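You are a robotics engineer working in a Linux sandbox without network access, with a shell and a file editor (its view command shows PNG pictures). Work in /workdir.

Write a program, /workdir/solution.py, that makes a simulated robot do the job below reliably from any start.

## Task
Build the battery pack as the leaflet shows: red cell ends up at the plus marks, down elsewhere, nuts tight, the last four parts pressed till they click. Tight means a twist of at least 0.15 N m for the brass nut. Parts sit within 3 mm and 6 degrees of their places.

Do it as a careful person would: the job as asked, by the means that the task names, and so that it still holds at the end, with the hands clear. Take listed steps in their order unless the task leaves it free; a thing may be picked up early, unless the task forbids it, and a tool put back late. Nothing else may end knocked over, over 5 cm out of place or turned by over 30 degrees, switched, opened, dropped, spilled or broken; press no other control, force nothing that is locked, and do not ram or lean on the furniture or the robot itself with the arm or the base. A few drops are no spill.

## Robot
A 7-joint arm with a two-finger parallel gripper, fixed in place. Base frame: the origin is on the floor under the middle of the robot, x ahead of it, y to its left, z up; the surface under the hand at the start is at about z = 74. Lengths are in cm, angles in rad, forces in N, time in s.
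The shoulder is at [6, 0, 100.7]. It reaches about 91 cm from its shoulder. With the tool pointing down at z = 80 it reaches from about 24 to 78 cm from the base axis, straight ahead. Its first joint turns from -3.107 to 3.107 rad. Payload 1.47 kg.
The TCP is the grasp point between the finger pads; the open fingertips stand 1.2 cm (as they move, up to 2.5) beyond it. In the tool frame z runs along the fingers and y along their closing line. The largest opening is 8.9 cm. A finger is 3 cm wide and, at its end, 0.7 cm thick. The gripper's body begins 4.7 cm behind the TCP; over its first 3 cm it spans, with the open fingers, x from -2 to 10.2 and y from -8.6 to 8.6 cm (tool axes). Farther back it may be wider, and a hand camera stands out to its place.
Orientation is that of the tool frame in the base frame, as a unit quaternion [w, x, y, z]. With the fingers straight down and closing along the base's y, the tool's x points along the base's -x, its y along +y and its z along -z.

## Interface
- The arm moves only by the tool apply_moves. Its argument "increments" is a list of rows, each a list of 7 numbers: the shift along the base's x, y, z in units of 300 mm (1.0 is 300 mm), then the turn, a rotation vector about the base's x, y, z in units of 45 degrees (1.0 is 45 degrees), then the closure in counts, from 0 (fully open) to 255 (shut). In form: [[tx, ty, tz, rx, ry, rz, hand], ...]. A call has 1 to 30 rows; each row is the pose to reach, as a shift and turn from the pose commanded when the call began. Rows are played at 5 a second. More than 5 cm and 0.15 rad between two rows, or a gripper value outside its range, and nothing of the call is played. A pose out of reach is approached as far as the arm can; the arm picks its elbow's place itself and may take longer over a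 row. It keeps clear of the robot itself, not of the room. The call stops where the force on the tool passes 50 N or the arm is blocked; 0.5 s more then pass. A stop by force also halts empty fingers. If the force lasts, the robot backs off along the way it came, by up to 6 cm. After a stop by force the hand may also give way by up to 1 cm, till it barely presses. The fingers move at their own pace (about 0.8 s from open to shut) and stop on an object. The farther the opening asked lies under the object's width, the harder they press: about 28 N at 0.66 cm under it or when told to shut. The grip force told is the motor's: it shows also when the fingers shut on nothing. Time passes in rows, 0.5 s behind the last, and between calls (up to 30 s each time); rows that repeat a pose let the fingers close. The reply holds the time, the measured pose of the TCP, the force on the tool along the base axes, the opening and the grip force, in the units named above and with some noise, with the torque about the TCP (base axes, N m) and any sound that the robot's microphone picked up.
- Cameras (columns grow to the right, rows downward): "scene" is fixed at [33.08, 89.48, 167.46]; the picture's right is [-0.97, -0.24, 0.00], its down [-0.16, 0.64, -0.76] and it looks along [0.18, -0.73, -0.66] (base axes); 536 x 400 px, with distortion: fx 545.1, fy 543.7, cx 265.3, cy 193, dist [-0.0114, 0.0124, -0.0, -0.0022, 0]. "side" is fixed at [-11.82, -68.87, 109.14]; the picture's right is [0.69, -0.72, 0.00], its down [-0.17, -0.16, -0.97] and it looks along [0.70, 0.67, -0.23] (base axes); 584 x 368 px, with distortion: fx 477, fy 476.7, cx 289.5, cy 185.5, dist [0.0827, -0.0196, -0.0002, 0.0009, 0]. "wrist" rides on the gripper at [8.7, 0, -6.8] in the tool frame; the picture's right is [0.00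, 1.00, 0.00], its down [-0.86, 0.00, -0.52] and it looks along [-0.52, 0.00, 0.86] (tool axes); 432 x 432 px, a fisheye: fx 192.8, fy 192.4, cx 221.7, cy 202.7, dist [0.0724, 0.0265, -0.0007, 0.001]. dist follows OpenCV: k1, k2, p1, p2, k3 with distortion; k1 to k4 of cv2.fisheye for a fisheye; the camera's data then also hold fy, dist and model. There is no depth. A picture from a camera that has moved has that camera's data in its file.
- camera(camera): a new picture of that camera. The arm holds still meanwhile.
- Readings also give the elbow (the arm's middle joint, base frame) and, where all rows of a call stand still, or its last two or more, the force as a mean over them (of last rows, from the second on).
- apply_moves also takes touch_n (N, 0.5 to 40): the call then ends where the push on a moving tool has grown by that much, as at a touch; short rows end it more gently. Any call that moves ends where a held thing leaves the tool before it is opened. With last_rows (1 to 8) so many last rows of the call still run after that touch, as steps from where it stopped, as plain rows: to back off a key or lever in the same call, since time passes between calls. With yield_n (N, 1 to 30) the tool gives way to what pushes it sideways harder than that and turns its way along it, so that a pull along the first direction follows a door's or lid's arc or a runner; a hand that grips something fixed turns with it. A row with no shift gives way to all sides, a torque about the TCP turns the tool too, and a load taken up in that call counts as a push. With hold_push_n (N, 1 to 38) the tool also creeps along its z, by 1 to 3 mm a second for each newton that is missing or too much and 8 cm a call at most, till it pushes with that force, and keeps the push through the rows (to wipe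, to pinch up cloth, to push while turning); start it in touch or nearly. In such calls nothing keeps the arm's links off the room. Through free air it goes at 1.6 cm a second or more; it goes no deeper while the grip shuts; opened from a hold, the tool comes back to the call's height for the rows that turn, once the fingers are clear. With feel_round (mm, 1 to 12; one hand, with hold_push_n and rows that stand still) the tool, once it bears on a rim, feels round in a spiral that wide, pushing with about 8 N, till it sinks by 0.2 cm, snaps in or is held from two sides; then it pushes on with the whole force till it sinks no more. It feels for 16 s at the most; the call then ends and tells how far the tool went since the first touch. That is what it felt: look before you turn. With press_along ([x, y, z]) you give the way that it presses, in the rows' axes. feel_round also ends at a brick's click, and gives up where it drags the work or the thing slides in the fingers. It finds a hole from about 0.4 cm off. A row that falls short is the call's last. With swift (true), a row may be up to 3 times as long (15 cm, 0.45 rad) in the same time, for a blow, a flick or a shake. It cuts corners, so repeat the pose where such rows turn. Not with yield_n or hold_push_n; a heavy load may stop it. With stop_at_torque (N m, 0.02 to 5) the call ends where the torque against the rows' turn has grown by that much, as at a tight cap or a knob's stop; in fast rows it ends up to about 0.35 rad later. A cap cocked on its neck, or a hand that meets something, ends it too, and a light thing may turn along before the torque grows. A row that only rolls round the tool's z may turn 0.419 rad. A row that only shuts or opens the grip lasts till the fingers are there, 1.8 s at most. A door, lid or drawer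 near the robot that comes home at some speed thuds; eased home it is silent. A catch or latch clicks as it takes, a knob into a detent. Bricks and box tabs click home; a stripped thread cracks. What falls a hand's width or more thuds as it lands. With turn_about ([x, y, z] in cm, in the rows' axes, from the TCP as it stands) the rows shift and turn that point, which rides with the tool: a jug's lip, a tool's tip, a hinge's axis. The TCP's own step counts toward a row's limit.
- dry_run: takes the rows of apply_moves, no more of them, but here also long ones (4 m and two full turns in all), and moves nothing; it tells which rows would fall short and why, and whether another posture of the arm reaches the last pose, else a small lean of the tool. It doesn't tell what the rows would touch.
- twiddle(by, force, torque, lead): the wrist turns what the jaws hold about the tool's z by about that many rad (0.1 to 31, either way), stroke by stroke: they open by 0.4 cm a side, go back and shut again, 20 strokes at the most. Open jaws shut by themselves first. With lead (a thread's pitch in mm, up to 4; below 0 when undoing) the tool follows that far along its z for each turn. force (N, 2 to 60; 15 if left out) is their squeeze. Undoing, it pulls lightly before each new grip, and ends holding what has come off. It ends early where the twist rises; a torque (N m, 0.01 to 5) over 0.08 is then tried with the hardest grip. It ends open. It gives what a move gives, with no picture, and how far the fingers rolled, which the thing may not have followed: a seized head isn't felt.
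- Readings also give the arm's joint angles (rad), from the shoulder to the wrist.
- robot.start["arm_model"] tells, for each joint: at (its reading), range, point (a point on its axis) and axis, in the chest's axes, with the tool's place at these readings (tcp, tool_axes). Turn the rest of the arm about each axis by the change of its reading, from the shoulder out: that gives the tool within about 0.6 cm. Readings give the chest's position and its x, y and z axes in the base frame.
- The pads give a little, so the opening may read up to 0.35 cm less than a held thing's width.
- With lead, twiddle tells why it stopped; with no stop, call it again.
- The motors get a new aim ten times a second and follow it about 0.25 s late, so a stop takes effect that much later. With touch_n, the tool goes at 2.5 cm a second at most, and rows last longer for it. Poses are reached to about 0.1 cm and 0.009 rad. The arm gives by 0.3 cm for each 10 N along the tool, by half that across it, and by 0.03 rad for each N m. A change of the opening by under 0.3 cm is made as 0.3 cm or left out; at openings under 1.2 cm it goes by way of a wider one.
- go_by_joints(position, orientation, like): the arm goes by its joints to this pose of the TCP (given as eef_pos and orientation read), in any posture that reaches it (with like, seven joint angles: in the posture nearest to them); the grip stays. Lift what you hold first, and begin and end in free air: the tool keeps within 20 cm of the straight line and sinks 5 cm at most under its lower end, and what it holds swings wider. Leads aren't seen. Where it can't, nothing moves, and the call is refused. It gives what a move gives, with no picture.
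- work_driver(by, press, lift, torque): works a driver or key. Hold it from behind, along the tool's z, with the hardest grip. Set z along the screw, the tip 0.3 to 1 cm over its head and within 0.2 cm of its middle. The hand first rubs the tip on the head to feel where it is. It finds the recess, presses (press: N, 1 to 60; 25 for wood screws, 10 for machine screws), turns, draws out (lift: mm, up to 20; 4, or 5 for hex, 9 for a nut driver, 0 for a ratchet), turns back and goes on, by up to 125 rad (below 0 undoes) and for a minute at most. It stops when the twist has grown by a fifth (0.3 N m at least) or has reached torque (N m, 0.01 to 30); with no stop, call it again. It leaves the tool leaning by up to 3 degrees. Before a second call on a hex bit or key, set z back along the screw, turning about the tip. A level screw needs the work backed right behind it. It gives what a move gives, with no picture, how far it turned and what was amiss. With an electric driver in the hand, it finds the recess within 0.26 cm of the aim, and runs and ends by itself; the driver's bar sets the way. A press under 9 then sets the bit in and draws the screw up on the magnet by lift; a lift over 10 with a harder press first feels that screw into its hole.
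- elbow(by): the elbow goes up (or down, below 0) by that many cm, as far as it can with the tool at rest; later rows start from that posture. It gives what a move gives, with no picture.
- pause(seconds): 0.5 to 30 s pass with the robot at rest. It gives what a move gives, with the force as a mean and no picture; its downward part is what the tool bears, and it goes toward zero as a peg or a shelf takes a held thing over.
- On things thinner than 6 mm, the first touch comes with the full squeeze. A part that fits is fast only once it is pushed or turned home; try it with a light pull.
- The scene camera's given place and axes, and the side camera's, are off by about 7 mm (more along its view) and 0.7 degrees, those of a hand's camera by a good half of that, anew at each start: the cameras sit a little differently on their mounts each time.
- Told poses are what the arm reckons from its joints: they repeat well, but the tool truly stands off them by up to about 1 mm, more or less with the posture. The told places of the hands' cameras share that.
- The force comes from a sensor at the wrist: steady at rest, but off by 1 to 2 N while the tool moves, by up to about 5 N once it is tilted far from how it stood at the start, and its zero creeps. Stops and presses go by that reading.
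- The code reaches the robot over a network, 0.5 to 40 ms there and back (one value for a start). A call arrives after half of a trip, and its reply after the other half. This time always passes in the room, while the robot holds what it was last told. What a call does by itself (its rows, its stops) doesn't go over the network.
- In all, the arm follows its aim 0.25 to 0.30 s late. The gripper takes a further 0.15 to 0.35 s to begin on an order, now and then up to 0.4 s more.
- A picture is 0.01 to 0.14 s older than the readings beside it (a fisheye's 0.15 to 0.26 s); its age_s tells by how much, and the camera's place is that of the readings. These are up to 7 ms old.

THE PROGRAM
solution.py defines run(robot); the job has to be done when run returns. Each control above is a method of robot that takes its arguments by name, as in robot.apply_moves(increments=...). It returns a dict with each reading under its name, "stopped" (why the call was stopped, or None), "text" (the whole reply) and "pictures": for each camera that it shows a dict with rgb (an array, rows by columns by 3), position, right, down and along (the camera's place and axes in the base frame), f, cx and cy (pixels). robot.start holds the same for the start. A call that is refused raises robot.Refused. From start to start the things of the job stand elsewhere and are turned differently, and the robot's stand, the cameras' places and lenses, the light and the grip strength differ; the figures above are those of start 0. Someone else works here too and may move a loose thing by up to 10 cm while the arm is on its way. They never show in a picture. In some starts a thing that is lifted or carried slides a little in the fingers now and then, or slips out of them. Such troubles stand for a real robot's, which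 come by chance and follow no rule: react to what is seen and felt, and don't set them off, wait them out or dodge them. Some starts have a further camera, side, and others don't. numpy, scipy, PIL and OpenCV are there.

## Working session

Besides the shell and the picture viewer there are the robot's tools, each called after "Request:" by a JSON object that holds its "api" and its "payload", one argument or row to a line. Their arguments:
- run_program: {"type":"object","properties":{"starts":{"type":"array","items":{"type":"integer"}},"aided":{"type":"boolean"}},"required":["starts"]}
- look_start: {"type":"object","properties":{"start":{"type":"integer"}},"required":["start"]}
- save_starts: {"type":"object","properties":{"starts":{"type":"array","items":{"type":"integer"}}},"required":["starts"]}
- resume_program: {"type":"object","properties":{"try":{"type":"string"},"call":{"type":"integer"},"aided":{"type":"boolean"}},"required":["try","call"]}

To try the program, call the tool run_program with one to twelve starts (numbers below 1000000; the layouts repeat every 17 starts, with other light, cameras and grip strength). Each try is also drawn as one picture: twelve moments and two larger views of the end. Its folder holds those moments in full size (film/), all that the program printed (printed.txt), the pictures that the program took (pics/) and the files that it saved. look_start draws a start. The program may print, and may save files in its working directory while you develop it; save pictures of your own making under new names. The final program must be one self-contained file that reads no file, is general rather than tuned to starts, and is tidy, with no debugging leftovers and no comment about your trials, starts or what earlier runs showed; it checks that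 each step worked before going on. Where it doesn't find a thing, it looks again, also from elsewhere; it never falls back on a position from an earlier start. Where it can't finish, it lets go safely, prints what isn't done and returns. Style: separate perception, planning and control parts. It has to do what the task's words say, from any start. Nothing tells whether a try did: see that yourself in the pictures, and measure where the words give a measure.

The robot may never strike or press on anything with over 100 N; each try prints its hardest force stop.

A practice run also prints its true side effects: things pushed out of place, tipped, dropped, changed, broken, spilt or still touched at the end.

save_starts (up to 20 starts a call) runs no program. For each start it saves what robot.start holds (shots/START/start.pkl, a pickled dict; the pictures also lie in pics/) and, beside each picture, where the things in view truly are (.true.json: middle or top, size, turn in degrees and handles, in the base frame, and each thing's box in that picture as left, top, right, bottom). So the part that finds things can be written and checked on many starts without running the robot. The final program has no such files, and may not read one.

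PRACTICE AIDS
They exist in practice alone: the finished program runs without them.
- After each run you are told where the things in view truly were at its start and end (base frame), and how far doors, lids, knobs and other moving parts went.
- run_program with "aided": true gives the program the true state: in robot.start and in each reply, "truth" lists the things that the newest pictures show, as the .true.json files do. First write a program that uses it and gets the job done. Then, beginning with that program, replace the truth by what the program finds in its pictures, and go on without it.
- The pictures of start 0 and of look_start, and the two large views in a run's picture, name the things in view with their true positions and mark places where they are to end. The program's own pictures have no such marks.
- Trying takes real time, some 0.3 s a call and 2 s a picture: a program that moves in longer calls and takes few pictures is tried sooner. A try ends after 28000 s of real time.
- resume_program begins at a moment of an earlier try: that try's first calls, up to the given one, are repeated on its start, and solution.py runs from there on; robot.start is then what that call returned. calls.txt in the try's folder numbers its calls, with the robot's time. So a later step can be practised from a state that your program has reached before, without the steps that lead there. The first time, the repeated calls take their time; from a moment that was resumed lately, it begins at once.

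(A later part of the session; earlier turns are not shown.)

View /tmp/m.png

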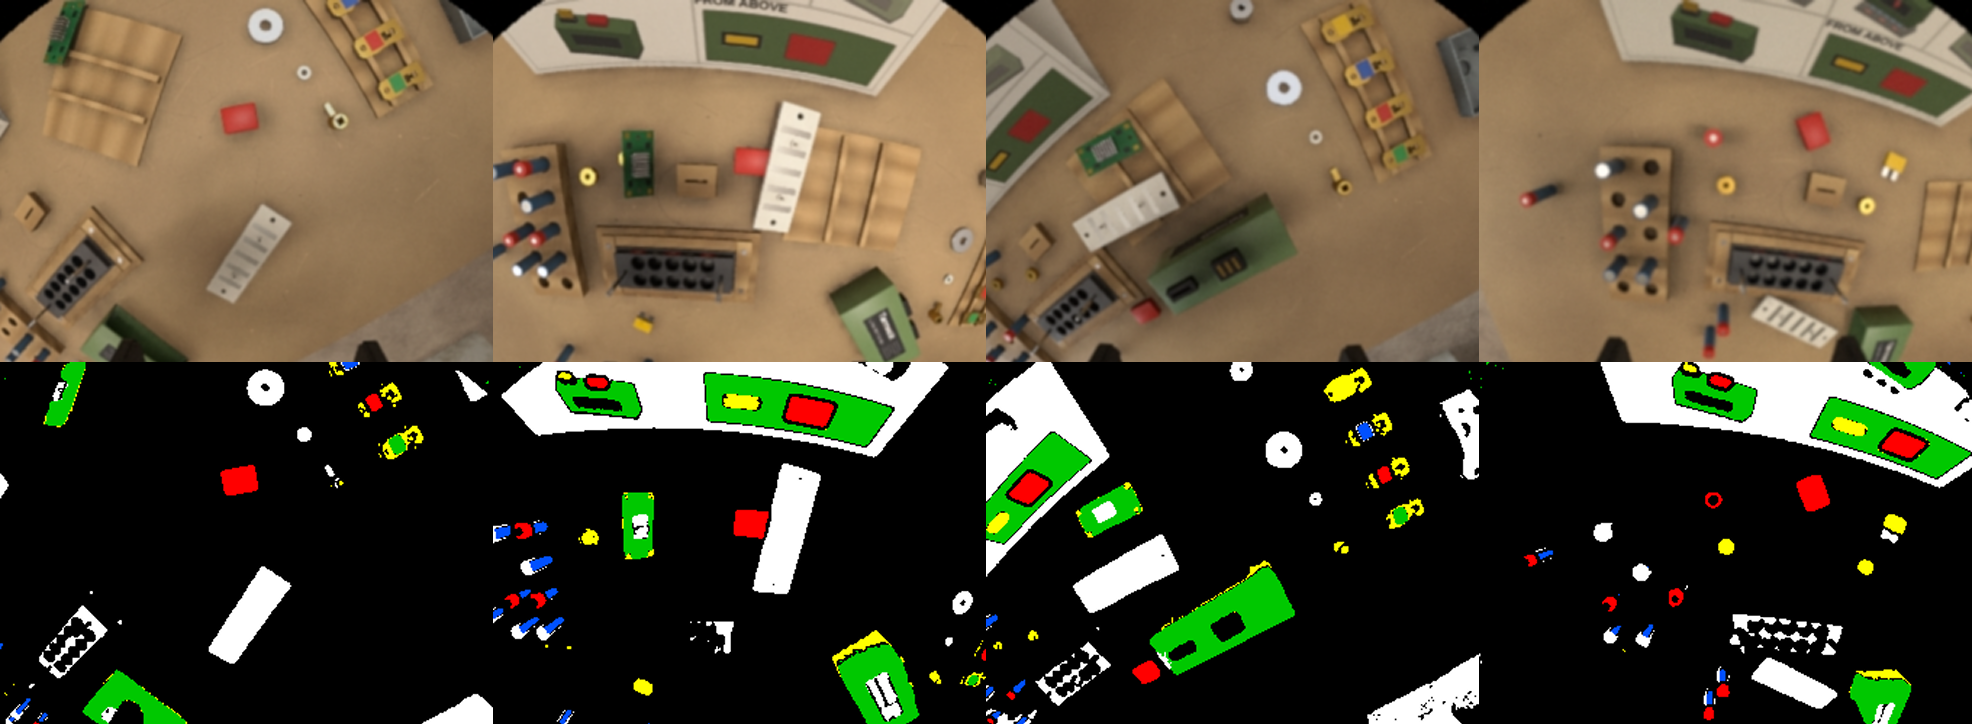

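```bash
cd /workdir && ls -la . src dev && wc -l src/* dev/*.py
```

```text
.:
total 68
drwxr-xr-x  8 agent agent  4096 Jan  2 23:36 .
drwxr-xr-x 22 root  root   4096 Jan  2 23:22 ..
drwxr-xr-x  2 agent agent  4096 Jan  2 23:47 dev
drwxr-xr-x  2 agent agent  4096 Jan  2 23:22 pics
drwxr-xr-x 12 agent agent  4096 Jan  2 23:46 runs
drwxr-xr-x 19 agent agent  4096 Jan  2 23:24 shots
-rw-r--r--  1 agent agent 29219 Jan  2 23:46 solution.py
drwxr-xr-x  2 agent agent  4096 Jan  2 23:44 src
drwxr-xr-x  3 agent agent  4096 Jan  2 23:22 start0

dev:
total 116
drwxr-xr-x 2 agent agent  4096 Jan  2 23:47 .
drwxr-xr-x 8 agent agent  4096 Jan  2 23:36 ..
-rw-r--r-- 1 agent agent  1488 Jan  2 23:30 base.py
-rw-r--r-- 1 agent agent  1654 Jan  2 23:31 cam.py
-rw-r--r-- 1 agent agent 26601 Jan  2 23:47 core.py
-rw-r--r-- 1 agent agent  1075 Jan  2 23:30 e1.py
-rw-r--r-- 1 agent agent  1204 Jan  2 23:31 e2.py
-rw-r--r-- 1 agent agent  2241 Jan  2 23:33 e3.py
-rw-r--r-- 1 agent agent  1938 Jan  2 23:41 e4.py
-rw-r--r-- 1 agent agent  1251 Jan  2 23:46 e5.py
-rw-r--r-- 1 agent agent  1342 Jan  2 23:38 f1.py
-rw-r--r-- 1 agent agent   391 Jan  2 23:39 f2.py
-rw-r--r-- 1 agent agent  1546 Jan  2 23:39 f3.py
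-rw-r--r-- 1 agent agent  1249 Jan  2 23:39 f4.py
-rw-r--r-- 1 agent agent  2863 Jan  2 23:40 f5.py
-rw-r--r-- 1 agent agent   333 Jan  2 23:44 f6.py
-rw-r--r-- 1 agent agent  3918 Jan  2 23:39 fitdim.py
-rw-r--r-- 1 agent agent  3142 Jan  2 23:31 lib.py
-rwxr-xr-x 1 agent agent   113 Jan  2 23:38 mk.sh
-rw-r--r-- 1 agent agent   679 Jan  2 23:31 mont.py
-rw-r--r-- 1 agent agent   442 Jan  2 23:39 mounts.pkl
-rw-r--r-- 1 agent agent  1089 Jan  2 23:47 sv.py
-rw-r--r-- 1 agent agent  1849 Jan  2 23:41 x.py

src:
total 44
drwxr-xr-x 2 agent agent 4096 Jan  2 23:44 .
drwxr-xr-x 8 agent agent 4096 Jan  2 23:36 ..
-rw-r--r-- 1 agent agent 8010 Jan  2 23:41 00_head.py
-rw-r--r-- 1 agent agent 3154 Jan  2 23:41 10_kit.py
-rw-r--r-- 1 agent agent 9237 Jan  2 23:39 20_vision.py
-rw-r--r-- 1 agent agent 3551 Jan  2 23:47 30_find.py
-rw-r--r-- 1 agent agent  597 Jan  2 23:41 40_plan.py
-rw-r--r-- 1 agent agent 2052 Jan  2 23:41 50_arm.py
  207 src/00_head.py
   59 src/10_kit.py
  202 src/20_vision.py
   76 src/30_find.py
   15 src/40_plan.py
   55 src/50_arm.py
   29 dev/base.py
   32 dev/cam.py
  614 dev/core.py
   19 dev/e1.py
   21 dev/e2.py
   36 dev/e3.py
   22 dev/e4.py
   18 dev/e5.py
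   15 dev/f1.py
    7 dev/f2.py
   19 dev/f3.py
   17 dev/f4.py
   33 dev/f5.py
    7 dev/f6.py
   60 dev/fitdim.py
   61 dev/lib.py
   13 dev/mont.py
   20 dev/sv.py
   31 dev/x.py
 1688 total
```

```bash
cd /workdir && cat src/00_head.py src/10_kit.py
```

```text
"""Builds the battery pack of the leaflet: cells, contact plate, nuts, circuit board, case, cap and fuse.

The file has five parts: geometry, the shapes of the kit, perception, planning and control.
Lengths are in cm, angles in rad, forces in N; poses are 4 x 4 matrices in the robot's base frame.
"""
import functools
import itertools
from dataclasses import dataclass, field

import cv2
import numpy as np
from scipy.spatial.transform import Rotation

# ======================================================================================================
# Geometry
# ======================================================================================================

X, Y, Z = np.eye(3)


def vec(*values):
    return np.array(values, float)


def unit(v):
    return v / (np.linalg.norm(v, axis=-1, keepdims=True) + 1e-12)


def wrap(angle):
    return (angle + np.pi) % (2 * np.pi) - np.pi


def rot(rotvec):
    return Rotation.from_rotvec(rotvec).as_matrix()


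def rotvec_of(matrix):
    return Rotation.from_matrix(matrix).as_rotvec()


def pose(position=(0, 0, 0), rotation=None):
    T = np.eye(4)
    T[:3, 3] = position
    if rotation is not None:
        T[:3, :3] = rotation
    return T


def turn(rotvec):
    return pose(rotation=rot(rotvec))


def inv(T):
    return pose(-T[:3, :3].T @ T[:3, 3], T[:3, :3].T)


def apply(T, points):
    return np.asarray(points, float) @ T[:3, :3].T + T[:3, 3]


def moved(T, shift=(0, 0, 0), rotvec=(0, 0, 0)):
    """T shifted along, and turned in place about, the base's axes."""
    return pose(T[:3, 3] + shift, rot(rotvec) @ T[:3, :3])


def difference(T, start):
    """Shift and rotation vector that take `start` to T."""
    return np.r_[T[:3, 3] - start[:3, 3], rotvec_of(T[:3, :3] @ start[:3, :3].T)]


def swing(a, b):
    """Rotation vector of the shortest turn from direction a to direction b."""
    axis = np.cross(a, b)
    return unit(axis) * np.arctan2(np.linalg.norm(axis), a @ b)


def angle_between(a, b):
    return float(np.arctan2(np.linalg.norm(np.cross(a, b)), a @ b))


def heading(v):
    return float(np.arctan2(v[1], v[0]))


def spaced(low, high, step):
    return np.linspace(low, high, max(2, int(np.ceil((high - low) / step)) + 1))


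class Box:
    """A block along its owner's axes. `look` names its colour; without one it is not searched for."""

    def __init__(self, x, y, z, look=None):
        spans = [(-s / 2, s / 2) if np.isscalar(s) else sorted(s) for s in (x, y, z)]
        self.low, self.high = np.array(spans, float).T
        self.look = look

    def outline(self, eye, step):
        """Points of the outline seen from `eye`, with the directions along it and out of it."""
        facing = [eye < self.low, eye > self.high]
        ends = [self.low, self.high]
        rows = [np.zeros((0, 9))]
        for k, a, b in itertools.product(range(3), (0, 1), (0, 1)):
            i, j = (k + 1) % 3, (k + 2) % 3
            length = self.high[k] - self.low[k]
            count = int(length / step)
            if facing[a][i] != facing[b][j] and count:
                edge = np.zeros((count, 9))
                edge[:, k] = self.low[k] + length * (np.arange(count) + 1) / (count + 1)
                edge[:, [i, j, 3 + k, 6 + i, 6 + j]] = ends[a][i], ends[b][j], 1, 2 * a - 1, 2 * b - 1
                rows.append(edge)
        return np.vstack(rows)

    def hides(self, eye, points):
        way = points - eye
        way[np.abs(way) < 1e-9] = 1e-9
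        margin = np.minimum(0.01, (self.high - self.low) / 2)
        a, b = (self.low + margin - eye) / way, (self.high - margin - eye) / way
        enter, leave = np.minimum(a, b).max(1), np.maximum(a, b).min(1)
        return (enter < leave) & (enter < 1) & (leave > 0)

    def distance(self, points):
        beyond = np.maximum(self.low - points, points - self.high)
        return np.linalg.norm(np.maximum(beyond, 0), axis=-1) + np.minimum(beyond.max(-1), 0)

    def surface(self, step):
        grid = np.stack(np.meshgrid(*[spaced(a, b, step) for a, b in zip(self.low, self.high)]), -1).reshape(-1, 3)
        return grid[self.distance(grid) > -1e-6]


class Rod:
    """A cylinder along its owner's z; with no length it is a disc that is seen from the `side` only."""

    def __init__(self, diameter, z, look=None, at=(0, 0), side=1):
        self.radius, self.at, self.look, self.side = diameter / 2, vec(*at), look, side
        self.z = (z, z) if np.isscalar(z) else sorted(z)

    def outline(self, eye, step):
        count = max(10, int(2 * np.pi * self.radius / step))
        angles = np.arange(count) * 2 * np.pi / count
        radial = np.c_[np.cos(angles), np.sin(angles), np.zeros(count)]
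        axis = vec(*self.at, 0)
        rim = axis + self.radius * radial
        if self.z[0] == self.z[1]:
            disc = np.c_[rim + self.z[0] * Z, np.cross(Z, radial), radial]
            return disc[unit(eye - disc[:, :3])[:, 2] * self.side > 0.3]
        wall_seen = ((eye - rim) * radial).sum(1) > 0
        rows = []
        for z, sign in zip(self.z, (-1, 1)):
            edge = np.c_[rim + z * Z, np.cross(Z, radial), radial + sign * Z]
            rows.append(edge[wall_seen != ((eye[2] - z) * sign > 0)])
        away = np.linalg.norm(eye[:2] - self.at)
        if away > self.radius:
            heights = spaced(*self.z, step / unit(vec(away, eye[2] - np.mean(self.z)))[0])[1:-1]
            for sign in (-1, 1):
                out = rot(Z * (heading(eye - axis) + sign * np.arccos(self.radius / away)))[:, 0]
                line = np.tile(np.r_[axis + self.radius * out, Z, out], (len(heights), 1))
                line[:, 2] = heights
                rows.append(line)
        return np.vstack(rows)

    def hides(self, eye, points):
        if self.z[0] == self.z[1]:
            return np.zeros(len(points), bool)
        way = points - eye
        way[np.abs(way) < 1e-9] = 1e-9
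        off = eye[:2] - self.at
        square, along = (way[:, :2] ** 2).sum(1), way[:, :2] @ off
        root = np.sqrt(np.maximum(along ** 2 - square * (off @ off - (self.radius - 0.01) ** 2), 0))
        a, b = (self.z[0] + 0.01 - eye[2]) / way[:, 2], (self.z[1] - 0.01 - eye[2]) / way[:, 2]
        enter = np.maximum((-along - root) / square, np.minimum(a, b))
        leave = np.minimum((-along + root) / square, np.maximum(a, b))
        return (enter < leave) & (enter < 1) & (leave > 0)

    def distance(self, points):
        across = np.linalg.norm(points[..., :2] - self.at, axis=-1) - self.radius
        along = np.maximum(self.z[0] - points[..., 2], points[..., 2] - self.z[1])
        return np.hypot(np.maximum(across, 0), np.maximum(along, 0)) + np.minimum(np.maximum(across, along), 0)

    def surface(self, step):
        angles = spaced(0, 2 * np.pi, min(0.8, step / self.radius))[:-1]
        ring = self.at + self.radius * np.c_[np.cos(angles), np.sin(angles)]
        rings = [np.c_[ring, np.full(len(ring), z)] for z in spaced(*self.z, step)]
        return np.vstack(rings + [[[*self.at, z] for z in self.z]])


class Shape:
    """A rigid thing made of boxes and rods."""

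    def __init__(self, *solids):
        self.solids = solids
        self.points = np.vstack([s.surface(0.7) for s in solids])
        self.middle = (self.points.min(0) + self.points.max(0)) / 2
        self.radius = np.linalg.norm(self.points - self.middle, axis=1).max()

    def hides(self, eye, points):
        return np.any([s.hides(eye, points) for s in self.solids], axis=0)

    def distance(self, points):
        return np.min([s.distance(points) for s in self.solids], axis=0)

    def outline(self, eye, step):
        """The unhidden outline rows of all coloured solids, and the index of the solid of each row."""
        parts = [(i, s.outline(eye, step)) for i, s in enumerate(self.solids) if s.look]
        rows = np.vstack([r for _, r in parts])
        owner = np.concatenate([np.full(len(r), i) for i, r in parts])
        free = ~self.hides(eye, rows[:, :3])
        return rows[free], owner[free]


# ======================================================================================================
# The shapes of the hand and of the kit
# ======================================================================================================

FULL_OPENING = 8.87
CAMERA_IN_TOOL = pose((8.626, 0.043, -6.747), rot((-0.426, -0.426, 1.5283)))


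def finger_reach(opening):
    """How far the fingertips stand beyond the TCP; they swing on links of 5.5 cm."""
    return float(np.sqrt(5.5 ** 2 - (opening / 2 - 0.9) ** 2) - 3.0)


def finger_pair(x, y, z, look=None):
    return [Box(x, (side * y[0], side * y[1]), z, look) for side in (-1, 1)]


@functools.cache
def finger_pads(opening):
    """The pads as the hand camera sees them; the plain boxes mask where they meet their links."""
    half, tip = opening / 2 + 0.035, finger_reach(opening) - 0.1
    return Shape(*finger_pair(3.0, (half, half + 0.74), (tip - 3.3, tip), "dark"),
                 *finger_pair(4.0, (half + 0.4, half + 2), (-6, tip - 1.9)),
                 *finger_pair(4.0, (half - 0.5, half + 2), (-6, tip - 3.1)))


@functools.cache
def hand_screen(opening):
    """What the hand hides from its own camera, with a small margin."""
    half, tip = opening / 2, finger_reach(opening)
    return Shape(Box(8, 12, (-14, -4.9)),
                 *finger_pair(3.4, (half - 0.05, half + 0.9), (tip - 4.5, tip + 0.15)),
                 *finger_pair(2.2, (half, half + 1.8), (tip - 4.5, tip - 1.5)),
                 *finger_pair(3.4, (half - 1.0, half + 2.8), (-6, tip - 4.0)),
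                 *finger_pair(2.0, (0, half + 7), (-8, tip - 5.6)))


POCKETS = [(2.35 * column, y) for y in (1.3, -1.3) for column in range(-2, 3)]
STUDS = [(-6.6, 0), (6.6, 0)]

# The holder's frame lies on the bench: x to the right as seen from the front, y to the back.
HOLDER = Shape(Box(16.15, 5.5, (1.7, 3.1)), Box(22.4, 11.4, (0, 1.68)), Box(16.9, 6.2, (1.7, 1.7), "grey"),
               *[Rod(2.07, 3.1, "dark", at) for at in POCKETS],
               *[Rod(0.5, (3.1, 9.45), "grey", at) for at in STUDS])
CELL = Shape(Rod(1.76, (-3.25, 1.95), "blue"), Rod(1.76, (1.95, 3.18), "red"),
             Rod(0.67, 3.2, "white"), Rod(1.47, -3.25, "bright", side=-1))
PLATE = Shape(Box(15.38, 4.89, (0, 0.6), "white"), *[Rod(0.66, 0.6, "dark", at) for at in STUDS],
              *[Rod(0.6, (0.6, 1.7), at=(x, 0)) for x in (-3.3, 3.3)])
NUT = Shape(Rod(2.16, (-0.75, 0.75), "yellow"), Rod(0.6, 0.75, "dark"), Rod(0.6, -0.75, "dark", side=-1))
BOARD = Shape(Box(8.2, 4.02, (0, 0.2), "green"), Box(2.9, 2.0, (0.2, 1.3)), Box(2.88, 1.98, (1.3, 1.3), "bright"),
              *[Box((x - 0.33, x + 0.33), (y - 0.33, y + 0.33), (0.2, 0.2), "red")
                for x in (-3.5, 3.5) for y in (-1.4, 1.4)])
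CASE = Shape(Box(16.63, 5.95, (0, 8.63), "green"), Box((-0.46, 2.86), 2.34, (8.63, 10.02), "grey"),
             Box((-6.78, -3.22), 1.58, (8.63, 10.0), "grey"), Box((-6.39, -3.61), 0.52, (10.0, 10.0), "dark"))
CAP = Shape(Box(4.0, 3.03, (0, 1.62), "red"))
FUSE = Shape(Box(2.88, 0.8, (1.25, 3.33), "yellow"),
             *[Box((x - 0.42, x + 0.42), 0.1, (0, 1.25), "white") for x in (-0.8, 0.8)])
```

```bash
cd /workdir && cat src/20_vision.py src/30_find.py src/40_plan.py src/50_arm.py
```

```text
# ======================================================================================================
# Perception: pictures, and fitting shapes to their edges
# ======================================================================================================

BENCH_TINT = vec(1.24, 1.0, 0.72)


def likeness(look, rgb):
    """How much colours look like the named one; it falls across the outline of a thing of that colour."""
    r, g, b = np.moveaxis(np.log(np.maximum(rgb, 0) + 12), -1, 0)
    if look == "red":
        return np.minimum(r - g, 0.9)
    if look == "blue":
        return b - r
    if look == "green":
        return g - 0.7 * r - 0.3 * b
    if look == "yellow":
        return np.minimum(1.5 * g - 0.5 * r - b, 1.0)
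    if look == "white":
        return b - 0.75 * r
    if look == "grey":
        return 0.7 * b - r
    return (r + g + b) / (-3 if look == "dark" else 3)


class Mount:
    """What is known of one camera: its true pose relative to the told one, and its colour balance."""

    def __init__(self):
        self.offset = np.eye(4)
        self.gain = np.ones(3)


class View:
    """One picture with its camera. A picture of the hand camera also knows the hand's pose and opening."""

    def __init__(self, picture, mount, tool=None, opening=None):
        axes = np.array([picture["right"], picture["down"], picture["along"]], float).T
        self.told = pose(picture["position"], rot(rotvec_of(axes)))
        self.mount, self.tool, self.opening = mount, tool, opening
        self.focal = vec(picture["f"], picture.get("fy", picture["f"]))
        self.centre = vec(picture["cx"], picture["cy"])
        self.dist = np.array(picture.get("dist", np.zeros(5)), float)
        self.fisheye = picture.get("model") == "fisheye"
        self.image = cv2.GaussianBlur(np.asarray(picture["rgb"], np.float32), (0, 0), 0.6)

    @property
    def pose(self):
        return self.told @ self.mount.offset

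    @property
    def eye(self):
        return self.pose[:3, 3]

    def project(self, points):
        x, y, z = np.moveaxis(apply(inv(self.pose), points), -1, 0)
        k = self.dist
        if self.fisheye:
            radius = np.hypot(x, y) + 1e-12
            angle = np.arctan2(radius, z)
            scale = angle * np.polyval([*k[3::-1], 1], angle ** 2) / radius
            u, v = x * scale, y * scale
        else:
            x, y = np.clip([x, y] / np.maximum(z, 1e-3), -1.2, 1.2)
            square = x * x + y * y
            scale = np.polyval([k[4], k[1], k[0], 1], square)
            u = x * scale + 2 * k[2] * x * y + k[3] * (square + 2 * x * x)
            v = y * scale + k[2] * (square + 2 * y * y) + 2 * k[3] * x * y
        return np.stack([u, v], -1) * self.focal + self.centre

    def in_frame(self, pixels, border=4):
        size = vec(*self.image.shape[1::-1])
        inside = ((pixels > border) & (pixels < size - 1 - border)).all(-1)
        if self.fisheye:
            inside &= np.linalg.norm((pixels - self.centre) / self.focal, axis=-1) < 1.15
        return inside

    def colours(self, pixels):
        grid = pixels.astype(np.float32)
        found = cv2.remap(self.image, grid[..., 0], grid[..., 1], cv2.INTER_CUBIC, borderMode=cv2.BORDER_REPLICATE)
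        return found * self.mount.gain.astype(np.float32)

    def sees(self, points, others=(), with_hand=True):
        """Which points are in the frame and hidden neither by the hand nor by the (shape, pose) pairs."""
        seen = self.in_frame(self.project(points))
        if with_hand and self.tool is not None:
            others = [*others, (hand_screen(self.opening), self.tool)]
        eye = self.eye
        rays = unit(points - eye)
        for shape, T in others:
            if (np.linalg.norm(np.cross(apply(T, shape.middle) - eye, rays), axis=1) < shape.radius).any():
                back = inv(T)
                seen &= ~shape.hides(apply(back, eye), apply(back, points))
        return seen


@dataclass
class Edges:
    """Outline points of a shape in one view, matched to the picture."""
    points: np.ndarray     # in the base frame
    slopes: np.ndarray     # pixels outward for each cm that a point moves
    misses: np.ndarray     # pixels outward from a point to the edge in the picture
    weights: np.ndarray    # 0 where no edge was found
    owners: np.ndarray     # index of the solid


def match_edges(view, shape, T, reach, others=(), with_hand=True):
    """Search the picture across the shape's outline, up to `reach` pixels to each side."""
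    eye = apply(inv(T), view.eye)
    rows, owners = shape.outline(eye, 2.5 * np.linalg.norm(eye - shape.middle) / view.focal[0])
    points = apply(T, rows[:, :3])
    seen = view.sees(points, others, with_hand)
    points, rows, owners = points[seen], rows[seen], owners[seen]
    if not len(points):
        return Edges(points, points, np.zeros(0), np.zeros(0), owners)
    pixels = view.project(points)
    jacobian = np.stack([view.project(points + 0.01 * axis) - pixels for axis in (X, Y, Z)], -1) / 0.01
    along, out = (np.einsum("nij,nj->ni", jacobian, rows[:, k:k + 3] @ T[:3, :3].T) for k in (3, 6))
    normals = unit(np.c_[-along[:, 1], along[:, 0]])
    normals *= np.where((normals * out).sum(1) < 0, -1, 1)[:, None]

    offsets = np.arange(-np.ceil(reach) - 2, np.ceil(reach) + 2.1, 0.5)
    strips = view.colours(pixels[:, None] + offsets[:, None] * normals[:, None])
    like = np.zeros(strips.shape[:2])
    for i in np.unique(owners):
        like[owners == i] = likeness(shape.solids[i].look, strips[owners == i])
    change = np.linalg.norm(strips[:, 2:] - strips[:, :-2], axis=-1)
    before, here, after = change[:, 2:-4], change[:, 3:-3], change[:, 4:-2]
    drop = like[:, :-8] - like[:, 8:]
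    strength = np.clip(drop / 0.25, 0, 1) * here / (here + 3) * ((here >= before) & (here > after))
    best = np.argmax(strength * np.exp(-0.7 * (offsets[4:-4] / reach) ** 2), axis=1)
    pick = np.arange(len(best)), best
    fine = 0.25 * (after[pick] - before[pick]) / np.maximum(2 * here[pick] - before[pick] - after[pick], 1e-6)
    weights = np.where(strength[pick] > 0.15, strength[pick], 0)
    misses = np.where(weights > 0, offsets[4:-4][best] + fine, 0)
    return Edges(points, np.einsum("ni,nij->nj", normals, jacobian), misses, weights, owners)


def robust(edges, reach):
    return edges.weights / (1 + (edges.misses / (0.35 * reach)) ** 2) ** 2


def levers(edges, origin):
    """Pixels outward for each cm of shift and each rad of turn about the origin."""
    return np.c_[edges.slopes, np.cross(edges.points - origin, edges.slopes)]


@dataclass
class Fit:
    pose: np.ndarray
    score: float           # share of the visible outline that lies on an edge of the right colour
    count: int             # number of visible outline points


def fit_shape(views, shape, guess, slack, reaches=(8, 6, 4, 3, 2, 2), others=(), axes=np.eye(3)):
    """Move a shape from the guessed pose till its outline lies on the edges in all views.

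    `slack` is how far the guess may be off along and about each of the `axes`.
    """
    frame = np.kron(np.eye(2), axes)
    stiffness = frame @ np.diag(4 / np.maximum(slack, 1e-5) ** 2) @ frame.T
    T = guess
    for reach in reaches:
        normal, pull = stiffness.copy(), stiffness @ difference(guess, T)
        for view in views:
            edges = match_edges(view, shape, T, reach, others)
            rows, weights = levers(edges, T[:3, 3]), robust(edges, reach) * min(1, (3 / reach) ** 2)
            normal += rows.T * weights @ rows
            pull += rows.T @ (weights * edges.misses)
        step = np.linalg.solve(normal, pull)
        T = moved(T, step[:3], step[3:])
    return rate_shape(views, shape, T, others)


def rate_shape(views, shape, T, others=()):
    matches = [match_edges(view, shape, T, 2, others) for view in views]
    hits = np.concatenate([(e.weights > 0) * np.exp(-(e.misses / 1.3) ** 4) for e in matches])
    return Fit(T, float(hits.sum() / (len(hits) + 2)), len(hits))


def calibrate(views, holder):
    """Find how the hand camera sits on its mount, from the fingers and the holder; returns the holder's pose."""
    mount = views[0].mount
    stiffness = np.diag(1 / vec(2, 2, 2, 0.001, 0.001, 0.2, 0.5, 0.5, 0.5, 0.02, 0.02, 0.02) ** 2)
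    guess = holder
    for reach in (9, 8, 6, 5, 4, 4, 3, 3, 2, 2, 2, 2):
        normal = stiffness.copy()
        pull = stiffness @ np.r_[difference(guess, holder), difference(np.eye(4), mount.offset)]
        for view in views:
            to_camera = np.kron(np.eye(2), view.pose[:3, :3])
            for shape, T, share in ((HOLDER, holder, 1.0), (finger_pads(view.opening), view.tool, 0.3)):
                edges = match_edges(view, shape, T, reach, with_hand=shape is HOLDER)
                rows = np.c_[levers(edges, T[:3, 3]) * (shape is HOLDER), -levers(edges, view.eye) @ to_camera]
                weights = share * robust(edges, reach)
                normal += rows.T * weights @ rows
                pull += rows.T @ (weights * edges.misses)
        step = np.linalg.solve(normal, pull)
        holder = moved(holder, step[:3], step[3:6])
        mount.offset = mount.offset @ pose(step[6:9], rot(step[9:]))
    return holder


# ======================================================================================================
# Perception: finding things on the bench
# ======================================================================================================

NOMINAL_BENCH = 74.0


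def tints(rgb):
    """Red over green, green over blue and brightness, all as logarithms."""
    r, g, b = np.moveaxis(np.log(np.maximum(rgb, 0) + 6), -1, 0)
    return r - g, g - b, (r + g + b) / 3


def balance_colours(view):
    """Set the camera's gains so that the bench, which fills most of the picture's middle, has its usual tint."""
    rows, columns = view.image.shape[:2]
    middle = view.image[rows // 5:rows * 3 // 5, columns // 4:columns * 3 // 4].reshape(-1, 3) + 1
    warmth = middle[:, 0] / middle[:, 2]
    bench = middle[np.abs(warmth / np.percentile(warmth, 60) - 1) < 0.1]
    view.mount.gain = BENCH_TINT / np.median(bench / bench[:, 1:2], axis=0)


class Raster:
    """A level grid of points over a rectangle in the xy plane of a frame."""

    def __init__(self, frame, x, y, step):
        self.frame, self.corner, self.step = frame, vec(x[0], y[0]), step
        columns, rows = np.meshgrid(np.arange(*x, step), np.arange(*y, step))
        self.points = apply(frame, np.stack([columns, rows, 0 * rows], -1))

    def place(self, cell, yaw=0.0, height=0.0):
        """The pose at a (column, row) of the grid."""
        return self.frame @ pose((*(self.corner + self.step * vec(*cell)), height), rot(Z * yaw))

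    def picture(self, view, height):
        """The view's colours at the grid's points, lifted by `height`, and where they are in the frame."""
        pixels = view.project(self.points + Z * height)
        return view.colours(pixels), view.in_frame(pixels)


def spot_holder(view, near=(0, 0), within=95):
    """The pose of the best dark rectangle in a wooden frame, or None if the view shows no such thing."""
    raster = Raster(pose((*near, NOMINAL_BENCH)), (-within, within), (-within, within), 0.4)
    rgb, valid = raster.picture(view, 2.7)
    red, yellow, light = tints(rgb)
    wood = valid & (red > 0.12) & (red < 0.6) & (yellow > 0.2)
    if not wood.any():
        return None
    dark = valid & (red + yellow < 0.35) & (light < np.median(light[wood]) - 0.25)
    across, down = np.meshgrid(*[np.arange(-28, 29) * raster.step] * 2)
    best, found = 0.5, None
    for yaw in np.arange(0, np.pi, np.pi / 60):
        x = np.abs(across * np.cos(yaw) + down * np.sin(yaw))
        y = np.abs(down * np.cos(yaw) - across * np.sin(yaw))
        beyond = np.maximum(x - 8.3, y - 2.95)
        inner, ring = beyond < 0, (beyond > 0.3) & (beyond < 1.8)
        score = cv2.filter2D(np.float32(dark), -1, inner / inner.sum()) * \
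            cv2.filter2D(np.float32(wood), -1, ring / ring.sum())
        _, peak, _, cell = cv2.minMaxLoc(score)
        if peak > best:
            best, found = peak, raster.place(cell, yaw)
    if found is not None and found[:2, 1] @ found[:2, 3] < 0:
        found = found @ turn(Z * np.pi)
    return found


def colour_masks(rgb):
    """Which pixels have the colour of which kind of part."""
    red, yellow, light = tints(rgb)
    return {"red": (red > 0.62) & (yellow < 0.6),
            "blue": (red < 0.02) & (yellow < 0.03) & (red + yellow < -0.13),
            "green": (red < -0.02) & (yellow > 0.12),
            "yellow": (yellow > 0.42 + 0.9 * red) & (red > 0.0) & (red < 0.55),
            "white": (np.abs(red - 0.02) < 0.1) & (np.abs(yellow - 0.07) < 0.14) & (light > 4.3)}


def subdivide(poses, step, angle):
    """Poses along the straight lines through the given ones, without the first."""
    dense = []
    for a, b in zip(poses, poses[1:]):
        change = difference(b, a)
        count = max(1, int(np.ceil(max(np.linalg.norm(change[:3]) / step, np.linalg.norm(change[3:]) / angle))))
        dense += [moved(a, *np.split(change * i / count, 2)) for i in range(1, count + 1)]
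    return dense


def downward(yaw):
    """The tool's orientation with the fingers straight down and the camera toward the heading `yaw`."""
    return rot(Z * yaw) @ rot(X * np.pi)


# ======================================================================================================
# Control: the arm
# ======================================================================================================


class Trouble(Exception):
    """A step did not go as planned."""


class Arm:
    """Moves to absolute poses and keeps the newest readings."""

    def __init__(self, robot):
        self.robot = robot
        self.mount = Mount()
        self.closure = 0
        self.clicks = 0
        self.note(robot.start)

    def note(self, reading):
        w, x, y, z = reading["orientation"]
        self.reading = reading
        self.tool = pose(reading["eef_pos"], Rotation.from_quat([x, y, z, w]).as_matrix())
        self.opening = reading["gripper_width"]
        self.force = vec(*reading["contact_force"])
        return reading

    def row(self, T):
        change = difference(T, self.tool)
        return [*(change[:3] / 30).tolist(), *(change[3:] / (np.pi / 4)).tolist(), self.closure]

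    def play(self, poses, **options):
        """One call through the poses; returns why it stopped, or None."""
        return self.note(self.robot.apply_moves(increments=[self.row(T) for T in poses], **options))["stopped"]

    def follow(self, waypoints, step=3.0, **options):
        """Go through the waypoints in straight lines, `step` cm a row; returns why it stopped, or None."""
        poses = subdivide([self.tool, *waypoints], step, 0.13)
        for first in range(0, len(poses), 30):
            stopped = self.play(poses[first:first + 30], **options)
            if stopped:
                return stopped
        return None

    def set_opening(self, opening):
        self.closure = int(np.clip(round((9.0 - opening) / 0.0356), 0, 255))
        self.play([self.tool])

    def look(self):
        picture = self.robot.camera(camera="wrist")["pictures"]["wrist"]
        view = View(picture, self.mount, opening=round(self.opening, 2))
        view.tool = view.told @ inv(CAMERA_IN_TOOL)
        return view
```

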